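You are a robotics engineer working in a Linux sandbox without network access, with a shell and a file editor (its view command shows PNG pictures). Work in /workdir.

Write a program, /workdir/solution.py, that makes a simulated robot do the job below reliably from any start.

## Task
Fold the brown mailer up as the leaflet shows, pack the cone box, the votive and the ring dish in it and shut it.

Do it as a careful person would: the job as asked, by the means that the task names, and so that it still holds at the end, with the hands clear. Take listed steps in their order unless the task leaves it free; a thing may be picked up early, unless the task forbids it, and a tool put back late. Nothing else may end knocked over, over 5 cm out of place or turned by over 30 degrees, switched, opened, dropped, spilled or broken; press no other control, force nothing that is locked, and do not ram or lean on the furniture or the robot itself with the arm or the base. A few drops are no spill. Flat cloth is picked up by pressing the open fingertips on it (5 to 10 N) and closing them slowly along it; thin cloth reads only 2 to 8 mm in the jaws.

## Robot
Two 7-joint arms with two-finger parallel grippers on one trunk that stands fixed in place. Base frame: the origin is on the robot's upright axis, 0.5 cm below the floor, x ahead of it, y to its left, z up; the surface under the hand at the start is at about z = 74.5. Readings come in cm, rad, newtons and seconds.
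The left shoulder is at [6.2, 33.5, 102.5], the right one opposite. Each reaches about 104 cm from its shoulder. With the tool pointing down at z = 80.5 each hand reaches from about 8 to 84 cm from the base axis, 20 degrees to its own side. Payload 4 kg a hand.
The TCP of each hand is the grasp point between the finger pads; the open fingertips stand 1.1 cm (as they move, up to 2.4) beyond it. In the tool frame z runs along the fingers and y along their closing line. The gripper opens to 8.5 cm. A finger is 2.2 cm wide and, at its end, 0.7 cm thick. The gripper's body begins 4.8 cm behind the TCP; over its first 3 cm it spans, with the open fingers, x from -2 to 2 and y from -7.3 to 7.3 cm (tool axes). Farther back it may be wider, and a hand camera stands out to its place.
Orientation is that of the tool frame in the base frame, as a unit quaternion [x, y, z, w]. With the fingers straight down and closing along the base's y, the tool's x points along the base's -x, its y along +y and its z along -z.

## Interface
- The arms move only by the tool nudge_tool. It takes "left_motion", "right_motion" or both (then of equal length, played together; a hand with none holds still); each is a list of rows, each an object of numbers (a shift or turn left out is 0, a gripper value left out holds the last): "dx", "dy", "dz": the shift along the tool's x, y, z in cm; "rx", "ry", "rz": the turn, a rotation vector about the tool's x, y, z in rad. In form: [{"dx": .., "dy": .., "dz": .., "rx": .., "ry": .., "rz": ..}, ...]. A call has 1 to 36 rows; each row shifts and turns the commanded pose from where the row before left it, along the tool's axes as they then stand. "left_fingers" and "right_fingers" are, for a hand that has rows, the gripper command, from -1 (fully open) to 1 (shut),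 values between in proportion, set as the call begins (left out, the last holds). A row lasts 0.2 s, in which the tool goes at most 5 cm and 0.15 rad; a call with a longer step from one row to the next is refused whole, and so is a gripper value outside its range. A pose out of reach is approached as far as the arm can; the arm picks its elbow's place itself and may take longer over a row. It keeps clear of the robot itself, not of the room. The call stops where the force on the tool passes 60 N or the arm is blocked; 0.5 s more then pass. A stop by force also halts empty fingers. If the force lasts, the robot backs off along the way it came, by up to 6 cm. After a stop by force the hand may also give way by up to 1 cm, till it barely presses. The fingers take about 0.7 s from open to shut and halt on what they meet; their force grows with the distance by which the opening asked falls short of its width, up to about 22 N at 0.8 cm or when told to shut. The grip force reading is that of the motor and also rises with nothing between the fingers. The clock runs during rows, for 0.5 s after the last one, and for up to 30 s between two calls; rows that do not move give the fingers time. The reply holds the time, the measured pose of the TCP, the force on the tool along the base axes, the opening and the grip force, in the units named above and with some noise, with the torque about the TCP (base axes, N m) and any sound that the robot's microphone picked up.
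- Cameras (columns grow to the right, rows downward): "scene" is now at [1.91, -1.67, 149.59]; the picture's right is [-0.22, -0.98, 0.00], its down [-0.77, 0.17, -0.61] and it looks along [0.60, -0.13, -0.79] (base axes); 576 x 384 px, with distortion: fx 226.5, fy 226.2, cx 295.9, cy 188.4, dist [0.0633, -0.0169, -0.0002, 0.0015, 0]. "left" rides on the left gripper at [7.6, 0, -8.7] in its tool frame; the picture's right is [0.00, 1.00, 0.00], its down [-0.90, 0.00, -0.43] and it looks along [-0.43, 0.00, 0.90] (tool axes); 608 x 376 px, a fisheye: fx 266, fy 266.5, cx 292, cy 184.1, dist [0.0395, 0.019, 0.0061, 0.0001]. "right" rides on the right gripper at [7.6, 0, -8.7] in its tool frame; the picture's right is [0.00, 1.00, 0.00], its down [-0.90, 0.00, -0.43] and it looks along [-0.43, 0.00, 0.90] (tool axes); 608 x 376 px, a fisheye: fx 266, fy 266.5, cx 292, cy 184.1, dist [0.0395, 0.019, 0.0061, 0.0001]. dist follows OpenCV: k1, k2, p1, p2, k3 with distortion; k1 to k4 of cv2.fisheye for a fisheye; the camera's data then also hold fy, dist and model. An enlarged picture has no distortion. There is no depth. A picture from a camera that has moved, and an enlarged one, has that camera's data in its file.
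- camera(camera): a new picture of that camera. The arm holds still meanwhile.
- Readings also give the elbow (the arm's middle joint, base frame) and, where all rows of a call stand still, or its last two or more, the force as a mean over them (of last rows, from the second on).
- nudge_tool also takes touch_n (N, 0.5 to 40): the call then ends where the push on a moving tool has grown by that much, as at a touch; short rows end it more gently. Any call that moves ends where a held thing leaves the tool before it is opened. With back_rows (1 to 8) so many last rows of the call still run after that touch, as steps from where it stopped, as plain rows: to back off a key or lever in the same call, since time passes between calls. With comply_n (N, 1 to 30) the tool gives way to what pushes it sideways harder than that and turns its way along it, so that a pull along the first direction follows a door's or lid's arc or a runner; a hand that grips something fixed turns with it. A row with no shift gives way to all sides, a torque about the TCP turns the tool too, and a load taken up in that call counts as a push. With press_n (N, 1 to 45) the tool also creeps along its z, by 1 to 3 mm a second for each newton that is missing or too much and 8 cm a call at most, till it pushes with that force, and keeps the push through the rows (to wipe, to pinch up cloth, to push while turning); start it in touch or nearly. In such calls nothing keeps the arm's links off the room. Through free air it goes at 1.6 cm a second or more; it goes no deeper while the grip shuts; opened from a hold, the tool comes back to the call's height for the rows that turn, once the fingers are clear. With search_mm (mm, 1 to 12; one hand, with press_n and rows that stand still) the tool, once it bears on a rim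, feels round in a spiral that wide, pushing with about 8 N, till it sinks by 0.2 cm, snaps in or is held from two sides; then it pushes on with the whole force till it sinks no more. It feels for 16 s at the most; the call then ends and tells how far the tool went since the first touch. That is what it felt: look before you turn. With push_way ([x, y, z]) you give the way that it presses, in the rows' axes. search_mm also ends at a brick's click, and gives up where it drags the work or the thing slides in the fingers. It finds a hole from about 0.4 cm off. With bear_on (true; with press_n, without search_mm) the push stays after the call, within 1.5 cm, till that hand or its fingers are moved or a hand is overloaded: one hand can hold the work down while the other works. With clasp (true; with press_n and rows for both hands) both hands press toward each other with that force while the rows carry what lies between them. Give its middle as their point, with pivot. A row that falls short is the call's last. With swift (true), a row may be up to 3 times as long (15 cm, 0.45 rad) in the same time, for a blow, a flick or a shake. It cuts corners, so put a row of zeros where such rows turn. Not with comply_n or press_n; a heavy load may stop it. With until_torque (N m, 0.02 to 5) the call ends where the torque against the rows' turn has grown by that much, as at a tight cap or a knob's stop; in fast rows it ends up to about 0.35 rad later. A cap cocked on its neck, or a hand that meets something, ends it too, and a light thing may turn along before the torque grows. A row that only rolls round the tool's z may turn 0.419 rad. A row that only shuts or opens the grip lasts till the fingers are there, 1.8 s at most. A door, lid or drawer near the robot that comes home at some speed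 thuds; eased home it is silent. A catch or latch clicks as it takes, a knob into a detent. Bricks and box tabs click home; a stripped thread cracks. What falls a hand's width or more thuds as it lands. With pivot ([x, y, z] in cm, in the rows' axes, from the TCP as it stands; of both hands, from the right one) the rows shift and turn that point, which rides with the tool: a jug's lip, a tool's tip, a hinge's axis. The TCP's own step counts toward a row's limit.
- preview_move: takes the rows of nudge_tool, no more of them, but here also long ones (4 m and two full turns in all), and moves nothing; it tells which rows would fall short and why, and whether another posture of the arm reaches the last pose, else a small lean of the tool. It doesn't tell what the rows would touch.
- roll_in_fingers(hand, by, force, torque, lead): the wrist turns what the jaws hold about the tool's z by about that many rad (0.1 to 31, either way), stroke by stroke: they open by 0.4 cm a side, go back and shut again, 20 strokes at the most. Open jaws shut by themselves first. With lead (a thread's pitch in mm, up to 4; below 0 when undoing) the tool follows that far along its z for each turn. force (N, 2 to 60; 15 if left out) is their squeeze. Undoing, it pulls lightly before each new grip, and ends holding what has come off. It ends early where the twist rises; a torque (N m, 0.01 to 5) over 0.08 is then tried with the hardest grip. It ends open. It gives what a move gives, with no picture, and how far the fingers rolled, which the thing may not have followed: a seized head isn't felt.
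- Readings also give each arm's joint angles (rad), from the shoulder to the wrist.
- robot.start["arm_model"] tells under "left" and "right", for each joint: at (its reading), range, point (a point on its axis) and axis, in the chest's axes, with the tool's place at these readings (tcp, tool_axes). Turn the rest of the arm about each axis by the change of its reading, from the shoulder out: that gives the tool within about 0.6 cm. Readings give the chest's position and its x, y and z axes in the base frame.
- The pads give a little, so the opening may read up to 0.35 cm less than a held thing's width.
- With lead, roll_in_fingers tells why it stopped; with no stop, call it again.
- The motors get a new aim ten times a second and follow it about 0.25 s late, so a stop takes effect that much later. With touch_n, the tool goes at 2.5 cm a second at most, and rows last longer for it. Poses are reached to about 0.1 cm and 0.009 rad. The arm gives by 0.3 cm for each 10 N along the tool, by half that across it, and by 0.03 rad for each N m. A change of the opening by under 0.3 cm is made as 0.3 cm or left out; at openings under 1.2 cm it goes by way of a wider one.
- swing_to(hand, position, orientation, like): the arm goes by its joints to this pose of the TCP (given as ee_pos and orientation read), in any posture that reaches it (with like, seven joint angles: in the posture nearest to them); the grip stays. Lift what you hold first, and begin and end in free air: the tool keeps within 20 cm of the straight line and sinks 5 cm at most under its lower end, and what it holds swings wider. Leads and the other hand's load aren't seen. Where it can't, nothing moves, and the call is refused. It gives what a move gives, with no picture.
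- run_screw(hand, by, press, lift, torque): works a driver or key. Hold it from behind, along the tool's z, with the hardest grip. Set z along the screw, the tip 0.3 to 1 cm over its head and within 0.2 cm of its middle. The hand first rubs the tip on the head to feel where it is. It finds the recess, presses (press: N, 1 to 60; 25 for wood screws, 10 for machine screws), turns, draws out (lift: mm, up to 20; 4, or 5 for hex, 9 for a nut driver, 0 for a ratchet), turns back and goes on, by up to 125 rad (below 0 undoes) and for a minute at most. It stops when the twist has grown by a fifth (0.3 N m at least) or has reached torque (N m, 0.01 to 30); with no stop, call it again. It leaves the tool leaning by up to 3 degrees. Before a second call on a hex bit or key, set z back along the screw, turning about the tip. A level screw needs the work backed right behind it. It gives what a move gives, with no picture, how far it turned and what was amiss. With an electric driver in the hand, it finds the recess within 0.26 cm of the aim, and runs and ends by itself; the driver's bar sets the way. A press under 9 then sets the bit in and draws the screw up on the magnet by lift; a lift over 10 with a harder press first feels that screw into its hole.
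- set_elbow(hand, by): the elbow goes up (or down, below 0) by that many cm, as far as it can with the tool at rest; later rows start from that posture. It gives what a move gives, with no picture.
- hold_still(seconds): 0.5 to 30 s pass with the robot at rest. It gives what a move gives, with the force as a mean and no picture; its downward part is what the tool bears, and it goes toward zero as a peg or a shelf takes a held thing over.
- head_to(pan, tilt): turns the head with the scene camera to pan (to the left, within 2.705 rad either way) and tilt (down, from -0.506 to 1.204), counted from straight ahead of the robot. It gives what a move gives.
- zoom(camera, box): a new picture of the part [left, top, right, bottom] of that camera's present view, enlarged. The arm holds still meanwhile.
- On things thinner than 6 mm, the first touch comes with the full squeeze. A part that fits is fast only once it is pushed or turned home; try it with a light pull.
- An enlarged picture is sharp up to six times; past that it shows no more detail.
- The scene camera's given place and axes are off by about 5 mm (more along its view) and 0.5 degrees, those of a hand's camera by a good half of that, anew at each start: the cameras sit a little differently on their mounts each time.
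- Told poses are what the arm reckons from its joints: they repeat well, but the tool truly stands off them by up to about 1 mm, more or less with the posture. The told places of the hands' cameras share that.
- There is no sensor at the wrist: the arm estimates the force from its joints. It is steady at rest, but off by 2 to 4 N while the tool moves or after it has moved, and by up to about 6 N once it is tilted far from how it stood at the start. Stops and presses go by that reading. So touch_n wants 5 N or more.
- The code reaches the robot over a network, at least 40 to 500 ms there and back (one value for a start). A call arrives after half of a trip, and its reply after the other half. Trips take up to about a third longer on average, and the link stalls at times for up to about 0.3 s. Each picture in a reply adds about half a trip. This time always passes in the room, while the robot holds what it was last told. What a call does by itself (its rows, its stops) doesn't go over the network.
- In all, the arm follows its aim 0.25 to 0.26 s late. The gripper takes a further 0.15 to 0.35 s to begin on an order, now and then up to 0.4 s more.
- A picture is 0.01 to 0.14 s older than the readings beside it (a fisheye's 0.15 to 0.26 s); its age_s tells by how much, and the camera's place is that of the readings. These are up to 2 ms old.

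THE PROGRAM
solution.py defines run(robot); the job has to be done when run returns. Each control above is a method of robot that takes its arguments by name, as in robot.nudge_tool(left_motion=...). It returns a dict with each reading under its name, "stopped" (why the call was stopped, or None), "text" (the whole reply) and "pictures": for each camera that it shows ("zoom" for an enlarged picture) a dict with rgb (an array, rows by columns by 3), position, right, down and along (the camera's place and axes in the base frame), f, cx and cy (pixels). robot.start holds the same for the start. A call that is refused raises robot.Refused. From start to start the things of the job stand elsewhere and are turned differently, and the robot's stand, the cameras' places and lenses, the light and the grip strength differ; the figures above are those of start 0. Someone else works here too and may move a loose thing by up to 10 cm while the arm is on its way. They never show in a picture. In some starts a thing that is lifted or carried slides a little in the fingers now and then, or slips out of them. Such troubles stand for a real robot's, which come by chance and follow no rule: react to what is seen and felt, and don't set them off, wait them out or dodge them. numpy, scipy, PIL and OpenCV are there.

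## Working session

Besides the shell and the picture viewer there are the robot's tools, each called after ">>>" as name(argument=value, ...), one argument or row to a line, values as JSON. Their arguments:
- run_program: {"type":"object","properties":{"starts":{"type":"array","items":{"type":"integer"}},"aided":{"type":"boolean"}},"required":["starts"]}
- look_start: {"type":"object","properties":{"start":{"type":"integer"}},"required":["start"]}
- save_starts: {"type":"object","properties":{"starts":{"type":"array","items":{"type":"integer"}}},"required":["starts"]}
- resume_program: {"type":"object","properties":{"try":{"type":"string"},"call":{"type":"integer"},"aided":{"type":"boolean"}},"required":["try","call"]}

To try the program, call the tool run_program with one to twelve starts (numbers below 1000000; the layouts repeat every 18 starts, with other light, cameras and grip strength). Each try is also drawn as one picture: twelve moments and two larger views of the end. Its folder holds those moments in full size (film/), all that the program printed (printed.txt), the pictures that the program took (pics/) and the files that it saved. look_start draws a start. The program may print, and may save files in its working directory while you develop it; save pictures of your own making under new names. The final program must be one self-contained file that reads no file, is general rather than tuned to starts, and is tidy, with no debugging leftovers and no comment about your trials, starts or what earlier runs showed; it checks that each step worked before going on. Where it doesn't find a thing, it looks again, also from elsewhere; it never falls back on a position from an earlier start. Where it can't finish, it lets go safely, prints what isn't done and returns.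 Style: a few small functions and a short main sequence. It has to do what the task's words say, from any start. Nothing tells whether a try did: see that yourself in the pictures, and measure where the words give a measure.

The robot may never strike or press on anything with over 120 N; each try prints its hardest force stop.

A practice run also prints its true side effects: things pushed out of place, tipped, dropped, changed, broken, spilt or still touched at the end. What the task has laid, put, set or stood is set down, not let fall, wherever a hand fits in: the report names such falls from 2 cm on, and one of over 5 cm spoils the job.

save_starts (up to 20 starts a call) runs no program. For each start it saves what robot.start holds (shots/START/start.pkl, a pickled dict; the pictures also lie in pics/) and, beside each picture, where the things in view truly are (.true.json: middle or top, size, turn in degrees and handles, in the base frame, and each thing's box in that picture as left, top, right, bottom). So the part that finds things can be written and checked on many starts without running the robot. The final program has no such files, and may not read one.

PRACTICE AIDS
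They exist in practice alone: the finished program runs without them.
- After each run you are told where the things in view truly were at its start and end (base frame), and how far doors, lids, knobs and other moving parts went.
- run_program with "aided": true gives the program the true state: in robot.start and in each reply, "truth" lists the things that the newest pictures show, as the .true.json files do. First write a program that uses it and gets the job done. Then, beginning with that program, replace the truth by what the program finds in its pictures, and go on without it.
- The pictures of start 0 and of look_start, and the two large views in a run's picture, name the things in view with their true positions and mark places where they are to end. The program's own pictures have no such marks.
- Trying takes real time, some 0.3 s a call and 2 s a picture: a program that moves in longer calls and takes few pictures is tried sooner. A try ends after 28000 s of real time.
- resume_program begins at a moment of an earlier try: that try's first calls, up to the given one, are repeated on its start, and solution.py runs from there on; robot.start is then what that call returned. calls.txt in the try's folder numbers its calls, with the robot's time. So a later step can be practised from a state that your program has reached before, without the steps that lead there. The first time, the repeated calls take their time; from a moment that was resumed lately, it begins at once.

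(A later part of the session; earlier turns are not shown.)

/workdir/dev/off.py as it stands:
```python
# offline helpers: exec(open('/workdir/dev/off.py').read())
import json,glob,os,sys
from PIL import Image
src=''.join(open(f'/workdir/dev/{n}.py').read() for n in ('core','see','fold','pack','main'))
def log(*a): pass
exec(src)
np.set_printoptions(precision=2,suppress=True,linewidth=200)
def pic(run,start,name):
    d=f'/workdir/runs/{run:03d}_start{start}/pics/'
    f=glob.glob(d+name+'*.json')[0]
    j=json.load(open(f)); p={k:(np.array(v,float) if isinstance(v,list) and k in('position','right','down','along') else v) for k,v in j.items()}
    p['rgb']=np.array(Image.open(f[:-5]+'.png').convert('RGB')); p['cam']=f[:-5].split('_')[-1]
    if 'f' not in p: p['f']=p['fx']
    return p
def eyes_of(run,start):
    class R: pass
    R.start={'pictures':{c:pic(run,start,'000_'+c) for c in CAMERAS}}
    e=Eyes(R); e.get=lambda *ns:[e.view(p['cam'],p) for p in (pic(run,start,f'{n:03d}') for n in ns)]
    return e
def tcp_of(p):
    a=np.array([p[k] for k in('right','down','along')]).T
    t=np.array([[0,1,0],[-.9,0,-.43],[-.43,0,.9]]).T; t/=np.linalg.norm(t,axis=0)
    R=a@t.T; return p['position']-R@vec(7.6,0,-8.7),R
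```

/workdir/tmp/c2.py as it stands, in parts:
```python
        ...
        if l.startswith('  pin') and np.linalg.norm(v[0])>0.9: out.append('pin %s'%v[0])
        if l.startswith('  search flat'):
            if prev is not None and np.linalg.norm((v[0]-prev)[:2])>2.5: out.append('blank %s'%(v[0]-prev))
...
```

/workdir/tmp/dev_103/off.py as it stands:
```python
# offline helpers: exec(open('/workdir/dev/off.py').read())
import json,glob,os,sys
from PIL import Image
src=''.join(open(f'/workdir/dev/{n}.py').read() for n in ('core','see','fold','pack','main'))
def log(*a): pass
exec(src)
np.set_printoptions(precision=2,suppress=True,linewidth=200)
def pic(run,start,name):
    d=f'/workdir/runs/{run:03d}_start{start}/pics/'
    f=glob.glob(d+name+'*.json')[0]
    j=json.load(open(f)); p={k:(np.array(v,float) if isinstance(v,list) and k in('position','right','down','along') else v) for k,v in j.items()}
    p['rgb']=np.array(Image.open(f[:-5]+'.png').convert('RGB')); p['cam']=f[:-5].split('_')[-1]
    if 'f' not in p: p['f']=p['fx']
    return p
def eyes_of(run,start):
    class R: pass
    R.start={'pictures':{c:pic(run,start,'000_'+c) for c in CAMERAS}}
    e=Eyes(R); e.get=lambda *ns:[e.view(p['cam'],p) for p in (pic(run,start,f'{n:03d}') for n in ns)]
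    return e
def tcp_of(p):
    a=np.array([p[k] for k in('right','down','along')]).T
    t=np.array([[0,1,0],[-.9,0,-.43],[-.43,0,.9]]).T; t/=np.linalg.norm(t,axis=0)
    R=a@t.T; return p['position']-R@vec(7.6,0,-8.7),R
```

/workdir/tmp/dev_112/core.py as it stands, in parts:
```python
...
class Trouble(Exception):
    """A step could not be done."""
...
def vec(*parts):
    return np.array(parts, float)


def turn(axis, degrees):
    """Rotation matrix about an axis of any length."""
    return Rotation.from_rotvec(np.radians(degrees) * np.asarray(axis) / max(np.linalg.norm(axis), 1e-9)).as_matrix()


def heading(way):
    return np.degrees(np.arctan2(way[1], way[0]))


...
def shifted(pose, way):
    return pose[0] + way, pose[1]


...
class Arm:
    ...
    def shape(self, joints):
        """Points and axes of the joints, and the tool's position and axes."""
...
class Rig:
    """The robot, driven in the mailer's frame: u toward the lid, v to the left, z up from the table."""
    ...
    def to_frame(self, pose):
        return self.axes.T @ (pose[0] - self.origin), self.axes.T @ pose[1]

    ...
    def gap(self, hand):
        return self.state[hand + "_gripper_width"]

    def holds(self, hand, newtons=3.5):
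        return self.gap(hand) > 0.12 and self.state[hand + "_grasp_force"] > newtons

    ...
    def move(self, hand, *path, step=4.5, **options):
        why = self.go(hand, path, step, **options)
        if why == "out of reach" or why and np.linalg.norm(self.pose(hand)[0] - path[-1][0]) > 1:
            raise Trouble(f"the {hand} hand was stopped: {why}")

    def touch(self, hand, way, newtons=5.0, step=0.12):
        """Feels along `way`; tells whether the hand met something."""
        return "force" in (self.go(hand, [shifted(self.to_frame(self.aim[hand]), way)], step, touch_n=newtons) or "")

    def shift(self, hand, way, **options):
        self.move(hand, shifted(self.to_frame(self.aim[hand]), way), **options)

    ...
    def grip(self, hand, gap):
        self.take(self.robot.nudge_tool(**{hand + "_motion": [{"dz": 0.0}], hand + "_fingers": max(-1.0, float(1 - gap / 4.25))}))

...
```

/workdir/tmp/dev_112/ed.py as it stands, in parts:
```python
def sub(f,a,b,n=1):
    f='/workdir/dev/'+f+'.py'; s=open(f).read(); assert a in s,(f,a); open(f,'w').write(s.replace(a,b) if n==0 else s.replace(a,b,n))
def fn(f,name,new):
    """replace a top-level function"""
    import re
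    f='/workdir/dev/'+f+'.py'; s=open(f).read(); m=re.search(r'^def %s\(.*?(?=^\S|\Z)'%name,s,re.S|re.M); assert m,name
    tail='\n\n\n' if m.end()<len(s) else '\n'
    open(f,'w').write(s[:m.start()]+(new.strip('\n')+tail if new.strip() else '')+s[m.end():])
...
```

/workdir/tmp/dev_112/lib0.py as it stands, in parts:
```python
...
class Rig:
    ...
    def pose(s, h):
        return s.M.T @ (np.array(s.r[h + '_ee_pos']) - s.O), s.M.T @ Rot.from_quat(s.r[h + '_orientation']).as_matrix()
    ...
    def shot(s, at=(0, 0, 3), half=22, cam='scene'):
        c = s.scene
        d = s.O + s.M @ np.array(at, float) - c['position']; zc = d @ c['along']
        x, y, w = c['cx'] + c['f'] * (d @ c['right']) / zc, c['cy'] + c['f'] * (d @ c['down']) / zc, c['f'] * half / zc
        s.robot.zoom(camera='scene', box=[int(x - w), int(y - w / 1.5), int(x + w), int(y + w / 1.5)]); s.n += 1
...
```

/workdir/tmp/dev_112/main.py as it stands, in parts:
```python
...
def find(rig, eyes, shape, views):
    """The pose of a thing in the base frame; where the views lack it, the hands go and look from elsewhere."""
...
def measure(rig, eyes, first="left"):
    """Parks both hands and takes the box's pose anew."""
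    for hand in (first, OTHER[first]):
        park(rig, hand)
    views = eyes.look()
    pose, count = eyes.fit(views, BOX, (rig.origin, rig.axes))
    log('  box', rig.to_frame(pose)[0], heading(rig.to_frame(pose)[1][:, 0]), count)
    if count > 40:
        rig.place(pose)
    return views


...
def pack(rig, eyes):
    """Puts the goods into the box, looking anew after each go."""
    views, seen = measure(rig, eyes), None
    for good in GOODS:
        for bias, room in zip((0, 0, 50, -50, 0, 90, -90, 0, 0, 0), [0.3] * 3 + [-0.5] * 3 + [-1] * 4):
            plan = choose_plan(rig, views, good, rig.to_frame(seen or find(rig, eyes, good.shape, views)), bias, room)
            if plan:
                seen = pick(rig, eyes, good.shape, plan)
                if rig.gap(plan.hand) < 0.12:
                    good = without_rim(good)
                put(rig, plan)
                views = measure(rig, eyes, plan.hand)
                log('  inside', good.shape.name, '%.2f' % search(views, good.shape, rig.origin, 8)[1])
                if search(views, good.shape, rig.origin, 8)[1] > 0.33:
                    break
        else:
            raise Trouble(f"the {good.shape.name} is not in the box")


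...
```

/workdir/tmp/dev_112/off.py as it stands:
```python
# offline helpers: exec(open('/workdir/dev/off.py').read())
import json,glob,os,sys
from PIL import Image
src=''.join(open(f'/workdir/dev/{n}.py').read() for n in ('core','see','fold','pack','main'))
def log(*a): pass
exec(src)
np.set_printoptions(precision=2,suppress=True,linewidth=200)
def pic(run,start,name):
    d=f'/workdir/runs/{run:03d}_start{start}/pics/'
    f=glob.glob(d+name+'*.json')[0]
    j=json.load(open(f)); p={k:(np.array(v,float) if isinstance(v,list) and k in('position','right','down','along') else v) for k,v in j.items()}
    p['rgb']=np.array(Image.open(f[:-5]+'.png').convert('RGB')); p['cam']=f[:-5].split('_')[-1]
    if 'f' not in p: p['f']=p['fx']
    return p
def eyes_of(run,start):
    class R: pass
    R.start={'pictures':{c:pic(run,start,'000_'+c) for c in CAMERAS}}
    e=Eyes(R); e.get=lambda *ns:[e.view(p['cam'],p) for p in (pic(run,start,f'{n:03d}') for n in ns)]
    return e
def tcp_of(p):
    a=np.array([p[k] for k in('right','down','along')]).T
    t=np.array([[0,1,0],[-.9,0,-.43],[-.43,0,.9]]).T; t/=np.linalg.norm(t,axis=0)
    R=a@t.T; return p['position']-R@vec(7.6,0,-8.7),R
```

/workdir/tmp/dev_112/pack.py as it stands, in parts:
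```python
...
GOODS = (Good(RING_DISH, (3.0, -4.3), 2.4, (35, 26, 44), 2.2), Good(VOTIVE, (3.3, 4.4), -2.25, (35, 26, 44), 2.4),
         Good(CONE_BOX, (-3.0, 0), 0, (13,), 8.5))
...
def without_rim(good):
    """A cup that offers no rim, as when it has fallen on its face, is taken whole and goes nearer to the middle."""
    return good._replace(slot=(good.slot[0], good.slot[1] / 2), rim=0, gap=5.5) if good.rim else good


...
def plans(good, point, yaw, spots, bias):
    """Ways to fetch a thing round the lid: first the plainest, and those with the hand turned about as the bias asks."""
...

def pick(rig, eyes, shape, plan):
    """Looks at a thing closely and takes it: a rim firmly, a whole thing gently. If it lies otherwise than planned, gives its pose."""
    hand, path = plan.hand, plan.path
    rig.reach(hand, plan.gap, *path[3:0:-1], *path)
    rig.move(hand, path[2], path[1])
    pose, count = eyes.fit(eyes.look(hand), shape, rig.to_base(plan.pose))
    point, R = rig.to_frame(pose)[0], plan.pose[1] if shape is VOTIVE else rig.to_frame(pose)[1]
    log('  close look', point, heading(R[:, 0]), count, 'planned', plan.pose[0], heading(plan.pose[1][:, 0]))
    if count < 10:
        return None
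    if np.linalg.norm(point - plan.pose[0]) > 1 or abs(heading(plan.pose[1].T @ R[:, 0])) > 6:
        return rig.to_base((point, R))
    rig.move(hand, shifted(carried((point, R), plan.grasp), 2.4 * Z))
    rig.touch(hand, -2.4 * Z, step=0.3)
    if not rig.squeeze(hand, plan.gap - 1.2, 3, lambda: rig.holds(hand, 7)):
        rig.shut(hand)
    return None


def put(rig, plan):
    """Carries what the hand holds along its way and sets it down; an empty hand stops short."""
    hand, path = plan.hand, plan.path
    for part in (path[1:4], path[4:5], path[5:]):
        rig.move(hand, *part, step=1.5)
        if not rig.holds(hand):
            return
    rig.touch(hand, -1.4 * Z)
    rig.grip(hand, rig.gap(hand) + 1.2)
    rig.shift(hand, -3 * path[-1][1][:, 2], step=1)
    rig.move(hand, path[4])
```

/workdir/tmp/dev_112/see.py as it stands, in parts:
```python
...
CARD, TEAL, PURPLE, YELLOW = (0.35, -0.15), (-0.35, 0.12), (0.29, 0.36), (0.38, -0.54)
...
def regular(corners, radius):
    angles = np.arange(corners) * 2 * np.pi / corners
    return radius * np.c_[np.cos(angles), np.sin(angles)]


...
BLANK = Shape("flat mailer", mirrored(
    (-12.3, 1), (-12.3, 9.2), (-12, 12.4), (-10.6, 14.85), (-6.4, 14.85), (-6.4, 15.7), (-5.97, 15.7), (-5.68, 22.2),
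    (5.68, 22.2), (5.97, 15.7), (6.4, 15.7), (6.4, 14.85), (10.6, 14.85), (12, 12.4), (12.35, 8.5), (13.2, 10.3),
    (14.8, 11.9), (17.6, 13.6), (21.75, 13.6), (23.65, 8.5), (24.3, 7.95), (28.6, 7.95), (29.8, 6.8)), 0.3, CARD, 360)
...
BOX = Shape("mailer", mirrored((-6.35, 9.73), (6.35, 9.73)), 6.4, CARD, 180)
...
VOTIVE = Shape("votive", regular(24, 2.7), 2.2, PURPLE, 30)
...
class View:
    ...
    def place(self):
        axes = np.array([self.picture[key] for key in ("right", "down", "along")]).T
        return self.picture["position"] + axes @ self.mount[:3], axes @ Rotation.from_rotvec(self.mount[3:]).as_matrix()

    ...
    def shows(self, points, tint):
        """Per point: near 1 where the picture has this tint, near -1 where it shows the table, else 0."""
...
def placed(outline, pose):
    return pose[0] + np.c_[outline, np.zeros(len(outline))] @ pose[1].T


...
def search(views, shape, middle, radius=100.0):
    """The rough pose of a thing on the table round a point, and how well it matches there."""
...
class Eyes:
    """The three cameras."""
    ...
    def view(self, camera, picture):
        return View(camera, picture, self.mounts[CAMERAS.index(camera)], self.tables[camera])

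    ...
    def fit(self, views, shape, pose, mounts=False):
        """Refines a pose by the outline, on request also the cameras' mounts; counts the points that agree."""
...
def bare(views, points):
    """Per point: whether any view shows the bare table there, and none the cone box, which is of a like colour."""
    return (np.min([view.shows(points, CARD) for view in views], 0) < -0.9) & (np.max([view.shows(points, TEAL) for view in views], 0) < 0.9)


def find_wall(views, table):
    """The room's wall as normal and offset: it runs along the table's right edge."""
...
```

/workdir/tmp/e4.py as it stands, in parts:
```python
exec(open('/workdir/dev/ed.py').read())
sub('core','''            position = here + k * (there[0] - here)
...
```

```bash
cd /workdir && cat > tmp/o1.py <<'E'
exec(open('/workdir/dev/off.py').read())
import time
e=eyes_of(112,326)
o=vec(53.9,-4.1,74.4);R=turn(Z,6)
v0=e.get(19,31,39,40,41)
p,s=search(v0[-3:],BLANK,o); print(e.fit(v0,BLANK,p,mounts=True))
for ns in ((582,583,584),(617,618,619),(655,656,657)):
    v=e.get(*ns)
    p,c=e.fit(v,BOX,(o,R)); print(ns,p[0],heading(p[1][:,0]),c)
    p,s=search(v,BOX,o,20); print(' search',p[0],heading(p[1][:,0]),s)
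    t=time.time()
    G=[(o+R@vec(u,w,0),turn(Z,a)@R) for u,w,a in product(range(-12,13,4),range(-12,13,4),(-20,0,20))]
    F=sorted((e.fit(v,BOX,g) for g in G),key=lambda f:-f[1])
    print(' grid',time.time()-t,[(f[0][0][:2],round(heading(f[0][1][:,0])),int(f[1])) for f in F[:5]])
for ns,n in (((444,445,446),452),((461,462,463),469),((478,479,480),487),((531,532,533),538),((546,547,548),554)):
    v=e.get(*ns); p,s=search(v,VOTIVE,o); q,c=e.fit(v,VOTIVE,p); r,c2=e.fit(e.get(n),VOTIVE,q)
    print(p[0],round(s,2),q[0],c,r[0],c2, ''.join('.#'[1-int(b)] for b in bare(v,placed(regular(12,3.8),(q[0],np.eye(3))))))
E
python3 tmp/o1.py
```

```text
((array([ 39.73, -20.97,  74.4 ]), array([[ 0.99,  0.12,  0.  ],
       [-0.12,  0.99,  0.  ],
       [ 0.  ,  0.  ,  1.  ]])), np.int64(746))
(582, 583, 584) [53.73 -4.07 74.4 ] 5.918540364067478 160
 search [52.7 -4.4 74.4] 9.0 0.5661928
 grid 4.373525142669678 [(array([53.74, -4.07]), 6, 166), (array([53.73, -4.07]), 6, 162), (array([53.73, -4.07]), 6, 161), (array([53.74, -4.07]), 6, 160), (array([53.74, -4.07]), 6, 160)]
(617, 618, 619) [56.34 -3.8  74.4 ] 18.928261190639795 17
 search [ 59.45 -15.65  74.4 ] 15.000000000000002 0.49383163
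 grid 4.40189790725708 [(array([ 60.39, -15.9 ]), 18, 122), (array([ 60.39, -15.9 ]), 18, 120), (array([ 60.39, -15.9 ]), 18, 117), (array([ 60.39, -15.9 ]), 18, 116), (array([ 60.3, -15.9]), 17, 102)]
(655, 656, 657) [56.73 -3.64 74.4 ] 15.995080648341501 28
 search [ 59.9  -15.65  74.4 ] 15.000000000000002 0.5055918
 grid 4.234268665313721 [(array([ 60.39, -15.8 ]), 18, 111), (array([ 60.39, -15.8 ]), 18, 111), (array([ 60.39, -15.8 ]), 18, 107), (array([ 60.39, -15.8 ]), 18, 106), (array([ 59.84, -15.8 ]), 14, 56)]
[56.3 18.1 74.4] 0.75 [56.4  18.39 74.4 ] 10 [56.52 17.91 74.4 ] 9 ....#..##..#
[56.3 18.1 74.4] 0.75 [56.47 18.41 74.4 ] 11 [56.46 17.89 74.4 ] 8 ....#..##..#
[56.3 18.1 74.4] 0.75 [56.42 18.38 74.4 ] 10 [56.43 18.   74.4 ] 8 ....#..##..#
[56.3 18.1 74.4] 0.75 [56.47 18.34 74.4 ] 8 [56.4  17.93 74.4 ] 6 ....#..##..#
[56.3 18.1 74.4] 0.75 [56.41 18.39 74.4 ] 10 [56.53 17.85 74.4 ] 9 ....#..##..#
```

```bash
cd /workdir && for f in runs/*/log.txt; do awk -v f=$f '/ put /{p2=p1;p1=$0;n=NR} /left the tool/ && NR==n+1 {print f; print "   " substr(p1,1,110); print "   " substr($0,1,150); getline; print "   " substr($0,1,130)}' $f; done | head -120; echo; grep -l " put " runs/*/log.txt | wc -l
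```

```text
runs/073_start52/log.txt
   381 put  r[-15.2,-22.4,8.4]w3.28/2 F[2,1,1] cone=-18.2,-22.4,1.2t0
      ! stopped in row 18 (right hand): the held thing left the tool; the commanded pose is now the measured one
   382 put  r[-2.3,-21.9,8.4]w0.00/30 F[2,1,0]
runs/082_start69/log.txt
   344 put  r[10.9,-31.0,7.3]w0.00/24 F[-0,0,0] ring=11.1,-32.5,1.0t0
      ! stopped in row 5 (right hand): the held thing left the tool; the commanded pose is now the measured one
   345 put  r[-2.5,-22.0,9.7]w0.00/24 F[-0,0,1]
runs/083_start52/log.txt
   389 put  l[-1.3,20.6,9.6]w0.00/30 F[1,1,-2] voti=-1.9,21.0,1.3t0
      ! stopped in row 9 (left hand): the held thing left the tool; the commanded pose is now the measured one
   390 put  l[-2.6,22.0,9.6]w0.00/29 F[2,1,-3]
runs/085_start42/log.txt
   355 put  r[7.8,-24.7,9.5]w5.00/0 F[-1,-1,1]
      ! stopped in row 8 (right hand): the held thing left the tool; the commanded pose is now the measured one
   356 put  r[-3.0,-22.0,9.5]w5.00/0 F[-0,0,2]
runs/085_start50/log.txt
   381 put  r[2.5,-42.6,7.3]w0.00/24 F[1,-0,-0] ring=0.8,-43.0,0.9t0
      ! stopped in row 5 (right hand): the held thing left the tool; the commanded pose is now the measured one
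   382 put  r[-2.5,-21.9,9.6]w0.00/24 F[-0,1,-1]
runs/085_start75/log.txt
   392 put  l[12.5,22.1,9.7]w0.00/17 F[1,2,-1] voti=14.5,24.2,1.2t0
      ! stopped in row 12 (left hand): the held thing left the tool; the commanded pose is now the measured one
   393 put  l[-2.5,22.0,9.6]w0.00/18 F[1,2,-1]
runs/085_start75/log.txt
   409 put  l[15.4,22.2,7.2]w0.00/17 F[1,1,-2]
      ! stopped in row 5 (left hand): the held thing left the tool; the commanded pose is now the measured one
   410 put  l[-2.5,22.1,9.6]w0.00/18 F[0,1,-0]
runs/086_start94/log.txt
   377 put  l[15.0,4.2,7.8]w0.00/31 F[1,1,-2] voti=17.5,5.7,1.2t0
      ! stopped in row 5 (left hand): the held thing left the tool; the commanded pose is now the measured one
   378 put  l[-2.5,22.0,9.6]w0.00/31 F[-0,-1,-1]
runs/087_start117/log.txt
   366 put  l[8.6,20.9,9.6]w0.00/30 F[-0,2,-2] voti=12.8,21.5,1.2t0
      ! heard: thud | stopped in row 15 (left hand): the held thing left the tool; the commanded pose is now the measured one
   367 put  l[-2.5,22.0,9.7]w0.00/30 F[1,1,1]
runs/087_start123/log.txt
   388 put  l[19.8,12.1,6.7]w0.00/31 F[-1,0,3] voti=19.4,14.0,1.2t0
      ! stopped in row 4 (left hand): the held thing left the tool; the commanded pose is now the measured one
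   389 put  l[-2.5,22.0,9.6]w0.00/31 F[2,0,1]
runs/087_start48/log.txt
   431 put  l[20.3,24.9,6.4]w0.00/16 F[0,-1,-1]
      ! stopped in row 4 (left hand): the held thing left the tool; the commanded pose is now the measured one
   432 put  l[-2.5,22.0,9.7]w0.00/18 F[-0,0,-0]
runs/091_start125/log.txt
   369 put  r[7.1,-35.8,8.3]w0.00/27 F[-0,-2,-3] ring=6.5,-36.4,1.0t0
      ! stopped in row 6 (right hand): the held thing left the tool; the commanded pose is now the measured one
   370 put  r[-2.5,-22.0,9.6]w0.00/28 F[-1,1,-1]
runs/091_start127/log.txt
   434 put  l[11.6,1.7,8.6]w0.00/25 F[1,-0,-1] voti=11.6,1.7,1.2t0
      ! stopped in row 6 (left hand): the held thing left the tool; the commanded pose is now the measured one
   435 put  l[-2.5,22.1,9.7]w0.00/25 F[1,-1,-0]
runs/091_start88/log.txt
   420 put  l[7.4,15.6,8.0]w0.00/26 F[1,-1,-4] voti=8.0,16.2,1.2t0
      ! stopped in row 5 (left hand): the held thing left the tool; the commanded pose is now the measured one
   421 put  l[-2.5,22.0,9.6]w0.00/26 F[0,-0,-2]

92
```

```bash
cd /workdir && sed -n 380,404p runs/112_start326/calls.txt | awk '{printf "%s:%s:%s ", $1,$2,$4}'; echo; cat > tmp/o2.py <<'E'
exec(open('/workdir/dev/off.py').read())
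e=eyes_of(112,326)
o=vec(53.9,-4.1,74.4)
v0=e.get(19,31,39,40,41)
p,s=search(v0[-3:],BLANK,o); e.fit(v0,BLANK,p,mounts=True)
print('TABLES=',{k:[round(float(x),4) for x in v] for k,v in e.tables.items()})
print('MOUNTS=',e.mounts.round(4).tolist())
w=find_wall(e.first+v0,74.4); print('WALL=vec(*%s),%f'%(w[0].tolist(),w[1]))
E
python3 tmp/o2.py | tee tmp/c326.txt; cat dev/ed.py; grep -n "def park" -A14 dev/fold.py; cat dev/t7.py; cat tmp/d7.py | head -120
```

```text
380:849.0:swing_to 381:850.0:nudge_tool 382:850.0:camera 383:850.1:camera 384:850.2:camera 385:852.2:nudge_tool 386:858.7:swing_to 387:860.3:nudge_tool 388:864.4:nudge_tool 389:864.4:camera 390:866.2:nudge_tool 391:868.6:nudge_tool 392:870.0:nudge_tool 393:873.1:nudge_tool 394:876.8:nudge_tool 395:878.2:nudge_tool 396:884.6:swing_to 397:885.5:nudge_tool 398:886.5:swing_to 399:887.4:nudge_tool 400:887.5:camera 401:887.6:camera 402:887.7:camera 403:889.4:nudge_tool 404:893.8:swing_to 
TABLES= {'left': [-0.1507, -0.1174], 'right': [-0.1881, -0.1101], 'scene': [-0.2139, -0.0942]}
MOUNTS= [[0.132, 0.346, -0.6884, 0.0001, -0.002, 0.0047], [-0.0207, -0.0053, -0.3453, 0.0017, 0.0073, -0.0014], [0.0513, 0.1482, 0.8721, -0.0, -0.0067, -0.0078]]
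WALL=vec(*[-0.03489949670250097, 0.9993908270190958, 0.0]),-57.141976
def sub(f,a,b,n=1):
    f='/workdir/dev/'+f+'.py'; s=open(f).read(); assert a in s,(f,a); open(f,'w').write(s.replace(a,b) if n==0 else s.replace(a,b,n))
def fn(f,name,new):
    """replace a top-level function"""
    import re
    f='/workdir/dev/'+f+'.py'; s=open(f).read(); m=re.search(r'^def %s\(.*?(?=^\S|\Z)'%name,s,re.S|re.M); assert m,name
    tail='\n\n\n' if m.end()<len(s) else '\n'
    open(f,'w').write(s[:m.start()]+(new.strip('\n')+tail if new.strip() else '')+s[m.end():])
def meth(f,name,new):
    import re
    f='/workdir/dev/'+f+'.py'; s=open(f).read(); m=re.search(r'^    def %s\(.*?(?=\n+    def |\n+\S|\n*\Z)'%name,s,re.S|re.M); assert m,name
    open(f,'w').write(s[:m.start()]+new.strip('\n')+s[m.end():])
16:def park(rig, hand, ahead=0, wide=0):
17-    """Takes a hand aside, from where its camera sees the mailer and that side of the table, or tilted to look farther out."""
18-    side = SIDE[hand]
19-    places = [[tips_at((ahead + u, v * side, rig.travel + 2), tool(180 - 90 * side, u, (v - 10 - wide) * side))]
20-              for v in (22, 17) for u in (0, -8, 8, -16)]
21-    rig.reach(hand, 0, *rig.roomy(hand, places, 3))
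22-
23-
24-def hold_down(rig, hand):
25-    """Pins the flat blank to the table with the shut fingers."""
26-    v, lean = (1.5, 25) if hand == "left" else (2.6, -38)
27-    pins = [[tips_at((3.5, v, 1.8), turn(Z, a * SIDE[hand]) @ outward(hand, v=lean))] for a in (0, -15, 15, 30)]
28-    rig.reach(hand, 0, *rig.roomy(hand, pins))
29-    if not rig.touch(hand, -2 * Z):
30-        raise Trouble("the blank was not felt")

def trial(g):
    _run(g.robot)
    log('END', *[f'{a}={b}' for a, b in g.robot.shown.items()])
exec(open('/workdir/dev/dry2.py').read()); THR=0.15
def search(v,shape,mid,r=100): return (g.true,1) if shape is BLANK else (None,float(np.linalg.norm(vec(*g.T[shape.name]['centre'][:2])-mid[:2])<r))
def find(g,e,shape,views):
    if shape is BLANK: return g.true[0].copy(),g.true[1]
    t=g.T[shape.name]; return vec(*t['centre'][:2],g.origin[2]),turn(Z,t['yaw']+90*(shape is CONE_BOX))
class Blind:
    def shows(s,*a): return np.zeros((1,1))
Eyes.look=lambda s,*c: [Blind()] if len(c)==1 and sys._getframe(1).f_code.co_name!='survey' else s.first
Eyes.fit=lambda s,v,sh,pose,**k:(pose,99)
def job(g,e):
    v=survey(g,e); a,b=(work_spot(g,v,c) for c in (SIDES_ROOM,LID_ROOM)); log('spot',(a[0],round(heading(a[1][:,0])))); fold_flat(g,e); fold_back_wall(g,e,a); fold_sides(g,e); pack(g,e); fold_lid(g,e,b); tip_lid(g,'left'); shut_lid(g,'left')
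def fold(rig,eyes,step,hand,*a): step(rig,hand)
_put,_pick=put,pick
def pick(g,e,shape,plan): g.cur=shape; return _pick(g,e,shape,plan)
def put(g,plan):
    _put(g,plan); P,Q=plan.path[-1]; Q=Q@plan.grasp[1].T; P=P-Q@plan.grasp[0]; p,Rr=g.to_base((P,Q)); g.T[g.cur.name]=dict(centre=p,yaw=heading(Rr[:,0])-90*(g.cur is CONE_BOX))
    if len(plan.path)==6: R.append(f'[{g.cur.name[:4]} {plan.hand[0]} {plan.pose[0][:2].round()} y{heading(plan.pose[1][:,0]):.0f} l{np.degrees(np.arccos(-plan.grasp[1][2,2])):.0f}'+(f' STAGE {P[:2].round()}]' if len(plan.path)==6 else ']'))
def log(*a):
    if a[0]=='spot': R.append(f'S{a[1][0][:2]}{a[1][1]}')
_bare=bare; _plans=plans; LAST=[]
def plans(*a): LAST[:]=a; return _plans(*a)
def cause(self,hand,path):
    route, room = self.route(hand, path); arm=self.arms[hand]; q=route[-1:]; W=[(v if not isinstance(v,tuple) else v[0],'S'+k,v) for j in route for k,v in parts(self,hand,j[None]).items()]
    for i,pose in enumerate(in_steps([self.to_base(p) for p in [self.above(path[0]), *path, self.above(path[-1])]],4.0)):
        q,m=arm.solve(pose,q,2); W+=[(v if not isinstance(v,tuple) else v[0],k+str(i),v) for k,v in parts(self,hand,q).items()]+([(-99+i,'miss'+str(i),0)] if m[0]>0.05 else [])
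    w=min(W,key=lambda w:w[0]); return f"{room:.0f}{w[1]}"+(f"b{w[2][1]:.0f}" if isinstance(w[2],tuple) else '')
for n in map(int,sys.argv[1:]):
    g=setup(n); g.true=g.origin.copy(),g.axes.copy(); T0=dict(g.T); R.clear(); t=time.time()
    def bare(views,P):
        L=(P-g.true[0])@g.true[1]
        return _bare(views,P) if P.ndim>2 else _bare(views,P)|np.array([cv2.pointPolygonTest(np.float32(1.08*BLANK.outline),(float(a),float(b)),False)>0 for a,b,_ in L])|np.any([(np.linalg.norm((P-T0[x.shape.name]['centre'])[:,:2],axis=1)<4.6)&(g.T[x.shape.name] is not T0[x.shape.name]) for x in GOODS],0)
    try: job(g,Eyes(g.robot))
    except Trouble as x: 
        P=list(_plans(*LAST)); R.append(f'FAIL {x} {LAST[1][:2].round()} y{LAST[2]:.0f} spots {len(LAST[3])} plans {len(P)}: '+' '.join(f"{p.hand[0]}{len(p.path)}:{cause(g,p.hand,p.path[3:0:-1]+p.path)}" for p in P[:10]))
    print(n,g.true[0][:2].round(),'>',g.origin[:2].round(),round(heading(g.axes[:,0])),*R,'worst %.1f %s'%(g.robot.worst,g.robot.why) if g.robot.worst<0 else '',flush=True)
```

```bash
cd /workdir && cat > tmp/e1.py <<'E'
exec(open('/workdir/dev/ed.py').read())
sub('pack','    if count < 10:','    if count < 5:')
fn('pack','put','''
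def put(rig, plan):
    """Carries what the hand holds along its way, higher if it was caught higher up, and sets it down; an empty hand stops short."""
    hand = plan.hand
    lift = rig.holds(hand) * max(0, rig.pose(hand)[0][2] - plan.path[0][0][2] - 0.5)
    path = [shifted(pose, lift * Z) for pose in plan.path]
    for part in (path[1:4], path[4:5], path[5:]):
        rig.move(hand, *part, step=1.5)
        if not rig.holds(hand):
            return
    rig.touch(hand, -(1.4 + lift) * Z)
    rig.grip(hand, rig.gap(hand) + 1.2)
    rig.shift(hand, -3 * path[-1][1][:, 2], step=1)
    rig.move(hand, path[4])
''')
sub('pack','def pick(rig','''def hindered(rig, views, plan):
    """Whether the fingers would come down on something that stands beside the thing."""
    position, axes = rig.to_base(plan.path[0])
    spots = position + np.array(list(product((-1, 1), np.outer((-1, 1), plan.gap / 2 + vec(0.3, 0.9)).flat, (-2, 1)))) @ axes.T
    spots[:, 2] = rig.origin[2]
    beside = spots[np.linalg.norm(spots - rig.to_base(plan.pose)[0], axis=1) > 3.4]
    return np.sum(np.min([view.shows(beside, CARD) for view in views], 0) > -0.5) > 1


def pick(rig''')
sub('main','''    if count > 40:
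        rig.place(pose)
    return views''','''    rig.place(pose if count > 60 else find(rig, eyes, BOX, views))
    return views''')
E
python3 tmp/e1.py
cat > tmp/o3.py <<'E'
exec(open('/workdir/dev/off.py').read())
class G:
    to_base=Rig.to_base; to_frame=Rig.to_frame
for d in sys.argv[1:]:
    run,start=map(int,re.findall(r'\d+',d))
    e=eyes_of(run,start); names=sorted(f[:-4].split('_') for f in os.listdir(d+'/pics') if f.endswith('.png'))
    names=[(int(a),b) for a,b in names if int(a)]
    z=pic(run,start,'%03d'%names[0][0]); z=None
    z=float(re.search(r'([\d.]+)\] ',[l for l in open(d+'/log.txt') if 'search flat' in l][-1].replace(' ]',']'))[1]) if os.path.exists(d+'/log.txt') else 74.4
    o=vec(53,-5,z); v0=e.get(*[n for n,_ in names[:5]]); p,s=search(v0[-3:],BLANK,o); e.fit(v0,BLANK,p,mounts=True)
    T=[i for i in range(len(names)-3) if [c for _,c in names[i:i+3]]==['left','right','scene'] and names[i][0]>330 and names[i+2][0]==names[i][0]+2]
    out=[]
    for i in (T[0],T[2],T[-3]) if run!=112 else T[2:3]:
        v=e.get(*[n for n,_ in names[i:i+3]]); p,s=search(v,BOX,o); p,c=e.fit(v,BOX,p); g=G(); g.origin,g.axes=p
        out.append(f'| box {s:.2f} {c}')
        if i==T[-3]: continue
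        for good in GOODS+((without_rim(GOODS[1]),) if run==112 else ()):
            q,s=search(v,good.shape,o)
            if s<0.5 or np.linalg.norm(q[0]-p[0])<9: continue
            q=g.to_frame(e.fit(v,good.shape,q)[0])
            P=list(plans(good,q[0],heading(q[1][:,0]),[],0)); P=[x for x in P if x.hand==P[0].hand and x.grasp is P[0].grasp]
            out.append(good.shape.name[:4]+':'+''.join('.#'[int(hindered(g,v,x))]+(f'{heading(x.pose[1][:,0]):.0f} ' if run==112 else '') for x in P))
    print(start,*out,flush=True)
E
python3 tmp/o3.py runs/112_start326 runs/101_* > tmp/o3a.txt & python3 tmp/o3.py runs/103_* > tmp/o3b.txt; wait; cat tmp/o3a.txt tmp/o3b.txt
```

```text
326 | box 0.57 159 voti:#6 #-24 #-54 #-84 #-114  cone:#31  voti:#6 #-24 #36 #-54 #-84 #-114 
206 | box 0.62 115 ring:... voti:.... cone:# | box 0.51 127 cone:# | box 0.41 121
224 | box 0.63 107 ring:... voti:... cone:## | box 0.52 129 cone:# | box 0.43 70
229 | box 0.67 181 ring:.. voti:....... cone:. | box 0.60 185 voti:....... cone:. | box 0.55 179
231 | box 0.62 189 ring:... voti:..... cone:## | box 0.52 181 cone:## | box 0.46 0
235 | box 0.63 185 ring:..... voti:.. cone:# | box 0.54 179 cone:# | box 0.46 184
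242 | box 0.63 170 ring:... voti:.... cone:# | box 0.53 171 cone:. | box 0.44 173
258 | box 0.62 117 ring:..## voti:.. cone:. | box 0.52 93 cone:.. | box 0.45 85
260 | box 0.64 124 ring:.... voti:.... cone:# | box 0.52 142 cone:# | box 0.44 136
262 | box 0.67 120 ring:...# voti:.. cone:.. | box 0.67 130 ring:...# voti:.. cone:.. | box 0.49 46
276 | box 0.68 189 ring:..# voti:... cone:. | box 0.63 184 voti:... cone:. | box 0.49 180
278 | box 0.63 167 ring:.... voti:.... cone:# | box 0.53 150 cone:# | box 0.44 169
301 | box 0.68 183 ring:.. voti:...... cone:. | box 0.67 182 ring:.... voti:...... cone:. | box 0.45 178
304 | box 0.59 151 ring:... voti:...... cone:.. | box 0.51 119 cone:. | box 0.43 119
307 | box 0.63 187 ring:..... voti:# cone:# | box 0.58 188 voti:# cone:# | box 0.44 127
308 | box 0.60 162 ring:... voti:.. cone:# | box 0.51 180 cone:# | box 0.44 115
312 | box 0.68 215 ring:.# voti:... cone:. | box 0.59 214 cone:. | box 0.49 202
313 | box 0.62 184 ring:### voti:... | box 0.52 183 | box 0.49 46
314 | box 0.60 170 ring:... voti:... cone:## | box 0.52 162 cone:.. | box 0.44 117
315 | box 0.63 145 ring:... voti:.. cone:. | box 0.52 143 cone:. | box 0.44 64
316 | box 0.61 141 ring:...# voti:.. cone:## | box 0.61 128 ring:.#. voti:. cone:## | box 0.45 40
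317 | box 0.63 154 ring:.. voti:...... cone:. | box 0.52 156 | box 0.52 156
```

```bash
cd /workdir && cat > tmp/e1.py <<'E'
exec(open('/workdir/dev/ed.py').read())
sub('main','''    rig.place(pose if count > 60 else find(rig, eyes, BOX, views))
    return views''','''    if count < 60:
        pose, count = eyes.fit(views, BOX, find(rig, eyes, BOX, views))
    if count < 40:
        raise Trouble("the mailer's outline was not made out")
    rig.place(pose)
    return views''')
sub('pack','''    return np.sum(np.min([view.shows(beside, CARD) for view in views], 0) > -0.5) > 1''','''    return np.sum(np.min([view.shows(beside, CARD) for view in views], 0) > -0.5)''')
sub('main','''                seen = pick(''','''                log('  PLAN', plan.hand, heading(plan.pose[1][:, 0]), plan.gap, len(plan.path), hindered(rig, views, plan))
                seen = pick(''')
E
python3 tmp/e1.py
cat > dev/t19.py <<'E'

def trial(g):
    s = g.robot
    eyes = Eyes.__new__(Eyes); eyes.robot, eyes.mounts = g.robot, np.zeros((3, 6))
    eyes.tables = TABLES; eyes.mounts[:] = MOUNTS
    g.origin, g.axes = vec(53.8, -4.1, 74.4), turn(Z, 6); g.travel = 27; g.wall = WALL
    global GOODS
    GOODS = GOODS[1:2]
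    try: pack(g, eyes)
    finally: shot(g)
    log('END', *[f'{a}={b}' for a, b in g.robot.shown.items()])
E
cat tmp/c326.txt >> dev/t19.py; grep -n "travel" dev/fold.py dev/main.py; dev/b t19 399; sed -i "s/'.#'\[int(hindered(g,v,x))\]/str(hindered(g,v,x))+'@'/" tmp/o3.py; python3 tmp/o3.py runs/112_start326
```

```text
dev/fold.py:19:    places = [[tips_at((ahead + u, v * side, rig.travel + 2), tool(180 - 90 * side, u, (v - 10 - wide) * side))]
dev/fold.py:162:    rig.travel = 27
dev/fold.py:240:    rig.travel = 21.5
dev/main.py:29:    rig.travel, rig.wall = 20, find_wall(eyes.first, rig.origin[2])
dev/main.py:48:    rig.travel, rig.wall = 11, find_wall(eyes.first + views, rig.origin[2])
326 | box 0.57 159 voti:7@6 8@-24 7@-54 2@-84 3@-114  cone:5@31  voti:8@6 9@-24 4@36 8@-54 2@-84 4@-114 
```

>>> resume_program(
  try="112_start326",
  call=399,
  aided=true,
)

```text
start 326: the program ran to its end; ended at 1031 s after 92 calls; force stops 0; side effects: none; picture: runs/114_start326/film.png
truly, at the start (base frame, cm): brown mailer middle [39.8, -21.0, 74.4], turned -97.0 degrees; cone box middle [55.8, -46.1, 75.3], turned 127.0 degrees; brown mailer inside top [40.2, -21.1, 74.6], turned -97.0 degrees; votive middle [68.1, 9.2, 75.4], turned 174.0 degrees; ring dish middle [70.2, -41.7, 75.2], turned -87.0 degrees; brown mailer right inner wall middle [37.6, -40.3, 74.4], turned to 0.0 degrees (shut 90.0, open 0.0); brown mailer right wall top middle [38.0, -37.0, 74.4], turned to 0.0 degrees (shut 90.0, open 0.0); brown mailer right outer wall middle [38.4, -33.6, 74.4], turned to 0.0 degrees (shut 90.0, open 0.0); brown mailer right front ear middle [29.4, -31.9, 74.4], turned to -0.0 degrees (shut 90.0, open 0.0); brown mailer left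 inner wall middle [42.0, -1.8, 74.4], turned to 0.0 degrees (shut 90.0, open 0.0); brown mailer left wall top middle [41.7, -5.1, 74.4], turned to 0.0 degrees (shut 90.0, open 0.0); brown mailer left outer wall middle [41.3, -8.5, 74.4], turned to 0.0 degrees (shut 90.0, open 0.0); brown mailer left front ear middle [32.2, -8.1, 74.4], turned to -0.0 degrees (shut 90.0, open 0.0); brown mailer right back ear middle [47.4, -34.0, 74.4], turned to 0.0 degrees (shut 90.0, open 0.0); brown mailer left back ear middle [50.2, -10.2, 74.4], turned to 0.0 degrees (shut 90.0, open 0.0); drain pin middle [43.6, 15.3, 77.1], turned -88.0 degrees
truly, at the end (base frame, cm): brown mailer middle [54.0, -4.1, 74.4], turned -84.0 degrees; cone box middle [55.8, -46.1, 75.3], turned 127.0 degrees; brown mailer inside top [54.4, -4.0, 74.6], turned -84.0 degrees; votive middle [56.8, -1.6, 75.7], turned 1.0 degrees; ring dish middle [56.9, -8.3, 75.5], turned -54.0 degrees; brown mailer right lid wing middle [61.4, -14.1, 86.6], turned to -1.2 degrees (shut 90.0, open 0.0); brown mailer left lid wing middle [59.3, 7.2, 86.6], turned to 0.0 degrees (shut 90.0, open 0.0); brown mailer tuck flap middle [60.6, -3.4, 95.2], turned to 0.0 degrees (shut 90.0, open 0.0); brown mailer right wall top middle [54.9, -13.3, 80.6], turned to 86.0 degrees (shut 90.0, open 0.0); brown mailer left wall top middle [53.0, 5.1, 80.5], turned to 92.6 degrees (shut 90.0, open 0.0); drain pin middle [53.1, 15.6, 77.1], turned -88.0 degrees; drain pin middle [48.3, 15.5, 77.1], turned -88.0 degrees; planter core middle [52.8, 24.2, 76.5], turned 89.0 degrees; drain pin middle [43.5, 15.3, 77.1], turned -88.0 degrees; planter core middle [46.1, 22.9, 76.5], turned 92.0 degrees; brown mailer lid middle [60.3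, -3.4, 86.5], turned to -0.6 degrees (shut 90.0, open 0.0)
truly, parts that move: brown mailer right inner wall turns from 90 (shut) to 0 (open) degrees: 0 at the start, 0 to 118.2 on the way, 93.3 at the end; brown mailer right wall top turns from 90 (shut) to 0 (open) degrees: 0 at the start, 0 to 90.8 on the way, 86 at the end; brown mailer right outer wall turns from 90 (shut) to 0 (open) degrees: 0 at the start, 0 to 90.4 on the way, 89.5 at the end; brown mailer right front ear turns from 90 (shut) to 0 (open) degrees: -0 at the start, -5.9 to 150.3 on the way, 89.5 at the end; brown mailer left inner wall turns from 90 (shut) to 0 (open) degrees: 0 at the start, 0 to 110.6 on the way, 86.8 at the end; brown mailer left wall top turns from 90 (shut) to 0 (open) degrees: 0 at the start, 0 to 93.8 on the way, 92.6 at the end; brown mailer left outer wall turns from 90 (shut) to 0 (open) degrees: 0 at the start, 0 to 90.4 on the way, 89.5 at the end; brown mailer left front ear turns from 90 (shut) to 0 (open) degrees: -0 at the start, -5.9 to 149.6 on the way, 89.5 at the end
```

```bash
cd /workdir && grep -v " park \| room \| look camera\|<listcomp>" runs/114_start326/log.txt | cut -c1-150 | head -90
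```

```text
  box [-0.06  0.04  0.  ] -0.24008600465694982 148
  search votive [56.3 18.1 74.4] 0.75
  PLAN left 6.240086004656775 2.4 7 7
407 pick G l[-0.1,21.9,29.0]w2.39/0 F[0,-1,-2] M=0.2,0.0,0.0y0t0
408 pick S l[-2.0,22.8,27.9]w2.39/0 F[2,-1,-2]
409 pick S l[-2.5,22.0,27.0]w2.39/0 F[-0,-1,-3]
410 pick  l[-2.5,22.1,9.6]w2.39/0 F[-0,-0,-0] lfe=90 low=90
411 pick  l[5.3,19.9,9.7]w2.39/0 F[-1,-2,-3] lbe=90 liw=87
  close look [ 5.11 21.63  0.  ] 6.240086004656775 10 planned [ 4.91 22.09  0.  ] 6.240086004656775
413 pick  l[5.9,19.5,4.5]w2.39/1 F[1,-1,14] voti=6.2,21.7,2.1t27
414 pick T l[5.9,19.5,4.6]w2.39/0 F[-0,-1,1]
415 shut G l[5.9,19.4,4.4]w0.00/20 F[1,-1,-2]
416 put  l[-2.4,22.0,9.6]w0.00/20 F[-0,-1,-2]
  box [-0.   -0.03  0.  ] -0.04143215497537923 179
  inside votive 0.00
  search votive [57.65 18.1  74.4 ] 0.81
  PLAN left 6.281518159631843 8.5 7 6
425 pick G l[0.0,22.4,30.3]w8.51/0 F[-1,-2,-1]
426 pick S l[-2.0,22.9,29.3]w8.51/0 F[-1,-1,-1]
427 pick S l[-2.6,22.0,28.3]w8.51/0 F[-0,-2,-0]
428 pick  l[-2.9,22.0,10.5]w8.51/0 F[0,-2,-1]
429 pick  l[5.7,21.8,10.3]w8.51/0 F[1,-1,-2]
  close look [ 6.23 21.79  0.  ] 6.281518159631843 10 planned [ 6.35 21.8   0.  ] 6.281518159631843
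431 pick  l[5.8,21.9,4.8]w8.63/2 F[1,-0,9]
432 pick T l[6.0,21.8,4.7]w8.55/0 F[0,-2,-0]
433 pick G l[6.3,21.9,4.6]w7.49/1 F[2,-2,3]
434 pick G l[6.4,21.9,4.5]w7.11/0 F[1,-3,3]
435 pick G l[6.4,21.9,4.4]w6.88/1 F[3,-4,3]
436 pick G l[6.3,21.9,4.1]w6.35/0 F[0,-3,-2]
437 pick G l[6.4,21.9,4.0]w6.08/0 F[0,-3,-2]
438 pick G l[6.4,21.9,4.0]w5.78/0 F[-0,-3,-2]
439 pick G l[6.5,21.9,3.9]w5.36/0 F[0,-3,-2]
440 pick G l[6.5,21.9,3.9]w5.09/0 F[0,-3,-1]
441 pick G l[6.5,21.9,3.8]w4.79/1 F[0,-3,-1]
442 pick G l[6.6,22.0,3.8]w4.48/0 F[-0,-2,-3] voti=6.8,21.7,1.0t0
443 pick G l[6.6,22.0,3.7]w4.07/0 F[-1,-2,-2]
444 pick G l[6.6,22.0,3.7]w3.76/0 F[-1,-2,-2]
445 pick G l[6.6,22.0,3.7]w3.50/0 F[-1,-2,-3]
446 pick G l[6.7,22.0,3.6]w3.15/0 F[-1,-2,-3]
447 shut G l[6.7,22.0,3.6]w0.00/20 F[-0,-2,-2]
448 put  l[-2.5,22.0,9.2]w0.00/20 F[-1,-1,-2]
  box [0.01 0.02 0.  ] 0.1869443718511384 155
  inside votive 0.00
  search votive [58.1 18.1 74.4] 0.89
  PLAN left 6.094573787780546 8.5 7 1
457 pick G l[0.2,22.3,30.3]w8.51/0 F[0,-2,-3]
458 pick S l[-1.8,22.8,29.2]w8.51/0 F[1,-0,-3]
459 pick S l[-2.6,22.0,28.3]w8.51/0 F[0,-2,-1]
460 pick  l[-2.9,22.0,10.5]w8.51/0 F[0,-2,-1]
461 pick  l[6.2,21.7,10.3]w8.51/0 F[-1,-1,-2]
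  close look [ 6.73 21.63  0.  ] 6.094573787780546 19 planned [ 6.81 21.77  0.  ] 6.094573787780546
463 pick  l[6.1,21.5,4.2]w8.51/0 F[-1,-3,-1]
464 pick T l[6.1,21.5,1.8]w8.51/0 F[-0,-2,-2]
465 pick G l[6.4,21.6,1.4]w7.33/0 F[-0,-2,-2]
466 pick G l[6.4,21.6,1.3]w7.03/0 F[-0,-2,-2]
467 pick G l[6.5,21.6,1.3]w6.73/0 F[-0,-2,-2]
468 pick G l[6.5,21.6,1.2]w6.35/0 F[-1,-1,-0]
469 pick G l[6.5,21.6,1.2]w6.04/0 F[-1,-2,0]
470 pick G l[6.6,21.7,1.2]w5.81/1 F[-1,-1,2]
471 pick G l[6.7,21.6,1.2]w5.43/2 F[-1,-1,2]
472 pick G l[6.7,21.7,1.2]w5.32/19 F[-0,-1,3]
473 put  l[-2.5,22.0,9.5]w5.32/19 F[1,-1,-3] voti=-2.5,21.9,9.2t22
474 put  l[-2.7,2.2,9.6]w5.32/18 F[1,-3,-3] bw=89 fw=89 voti=-2.6,2.2,9.3t22
475 put  l[3.2,2.2,2.0]w5.32/19 F[-1,-2,-4] rbe=90 riw=93 voti=3.4,2.2,1.9t1
476 put T l[3.2,2.2,1.8]w5.32/19 F[1,-2,-3]
477 put G l[3.0,2.2,2.1]w6.57/0 F[1,-1,-3] voti=3.3,2.1,1.3t0
478 put  l[1.3,2.2,4.5]w6.57/0 F[1,-2,-2] row=90
479 put  l[-2.5,2.3,9.9]w6.57/0 F[1,-2,-2]
  box [ 0.02 -0.02  0.  ] 0.04147709614515752 153
  inside votive 0.49
END llw=0 lwt=93 l=-1 rlw=-1 rwt=86 tf=0 M=0.2,0.0,0.0y0t0 lfe=90 low=90 lbe=90 liw=87 voti=3.3,2.1,1.3t0 bw=89 fw=89 rbe=90 riw=93 row=90
```

```bash
cd /workdir && cat > tmp/e1.py <<'E'
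exec(open('/workdir/dev/ed.py').read())
sub('pack','''    return np.sum(np.min([view.shows(beside, CARD) for view in views], 0) > -0.5)''','''    return np.sum(np.max([np.abs(view.shows(beside, shape.tint)) for view in views], 0) < 0.1)''')
sub('pack','def hindered(rig, views, plan)','def hindered(rig, views, shape, plan)')
sub('main','hindered(rig, views, plan)','hindered(rig, views, good.shape, plan)')
sub('pack','''plan.grasp), 2.4 * Z))
    rig.touch(hand, -2.4 * Z, step=0.3)''','''plan.grasp), 4.5 * Z))
    rig.touch(hand, -4.5 * Z, step=0.3)''')
E
python3 tmp/e1.py; sed -i "s/hindered(g,v,x)/hindered(g,v,good.shape,x)/; s/(T\[0\],T\[2\],T\[-3\])/(T[0],T[1])/" tmp/o3.py; python3 tmp/o3.py runs/112_start326 runs/101_* > tmp/o3a.txt & python3 tmp/o3.py runs/103_* > tmp/o3b.txt; wait; cat tmp/o3a.txt; cat tmp/o3b.txt | tr -d '@'
```

```text
326 | box 0.57 159 voti:7@6 8@-24 7@-54 2@-84 2@-114  cone:2@31  voti:8@6 10@-24 2@36 8@-54 2@-84 2@-114 
206 | box 0.62 115 ring:0@0@0@ voti:0@0@0@0@ cone:0@ | box 0.56 110 voti:0@0@0@0@ cone:0@
224 | box 0.63 107 ring:0@0@0@ voti:0@0@0@ cone:0@0@ | box 0.56 120 voti:0@0@0@ cone:0@
229 | box 0.67 181 ring:0@0@ voti:0@0@0@0@0@0@0@ cone:0@ | box 0.67 180 ring:0@0@ voti:0@0@0@0@0@0@0@ cone:0@
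231 | box 0.62 189 ring:0@0@0@ voti:0@0@0@0@0@ cone:2@1@ | box 0.57 189 voti:0@0@0@0@0@ cone:0@1@
235 | box 0.63 185 ring:0@0@0@0@0@ voti:0@0@ cone:0@ | box 0.57 181 voti:0@0@ cone:0@
242 | box 0.63 170 ring:0@0@0@ voti:0@0@0@0@ cone:0@ | box 0.57 175 voti:0@0@0@0@ cone:0@
258 | box 0.62 117 ring:1@0@5@0@ voti:0@0@ cone:0@ | box 0.57 92 voti:0@0@0@0@0@0@0@ cone:0@0@
260 | box 0.64 124 ring:0@0@0@0@ voti:0@0@0@0@ cone:0@ | box 0.57 141 voti:0@0@0@0@ cone:0@
262 | box 0.67 120 ring:0@0@0@0@ voti:0@0@ cone:0@0@ | box 0.68 113 ring:0@0@0@ voti:0@0@ cone:0@0@
276 | box 0.68 189 ring:0@0@2@ voti:0@0@0@ cone:0@ | box 0.69 182 ring:0@0@2@ voti:0@0@0@ cone:0@
278 | box 0.63 167 ring:0@0@0@0@ voti:0@0@0@0@ cone:0@ | box 0.58 137 voti:0@0@0@0@ cone:0@
301 | box 0.68 183 ring:00 voti:000000 cone:0 | box 0.68 176 ring:00 voti:000000 cone:0
304 | box 0.59 151 ring:000 voti:000000 cone:00 | box 0.56 119 voti:000000000 cone:0
307 | box 0.63 187 ring:00000 voti:4 cone:0 | box 0.63 188 ring:0001 voti:4 cone:0
308 | box 0.60 162 ring:000 voti:00 cone:1 | box 0.56 175 voti:00 cone:1
312 | box 0.68 215 ring:13 voti:000 cone:0 | box 0.64 203 voti:000 cone:0
313 | box 0.62 184 ring:000 voti:000 | box 0.57 183 voti:0000
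314 | box 0.60 170 ring:000 voti:000 cone:00 | box 0.55 163 voti:000 cone:00
315 | box 0.63 145 ring:000 voti:00 cone:0 | box 0.57 148 voti:00 cone:0
316 | box 0.61 141 ring:0000 voti:00 cone:00 | box 0.63 137 ring:001 voti:00 cone:00
317 | box 0.63 154 ring:00 voti:000000 cone:0 | box 0.58 155 voti:000000 cone:0
```

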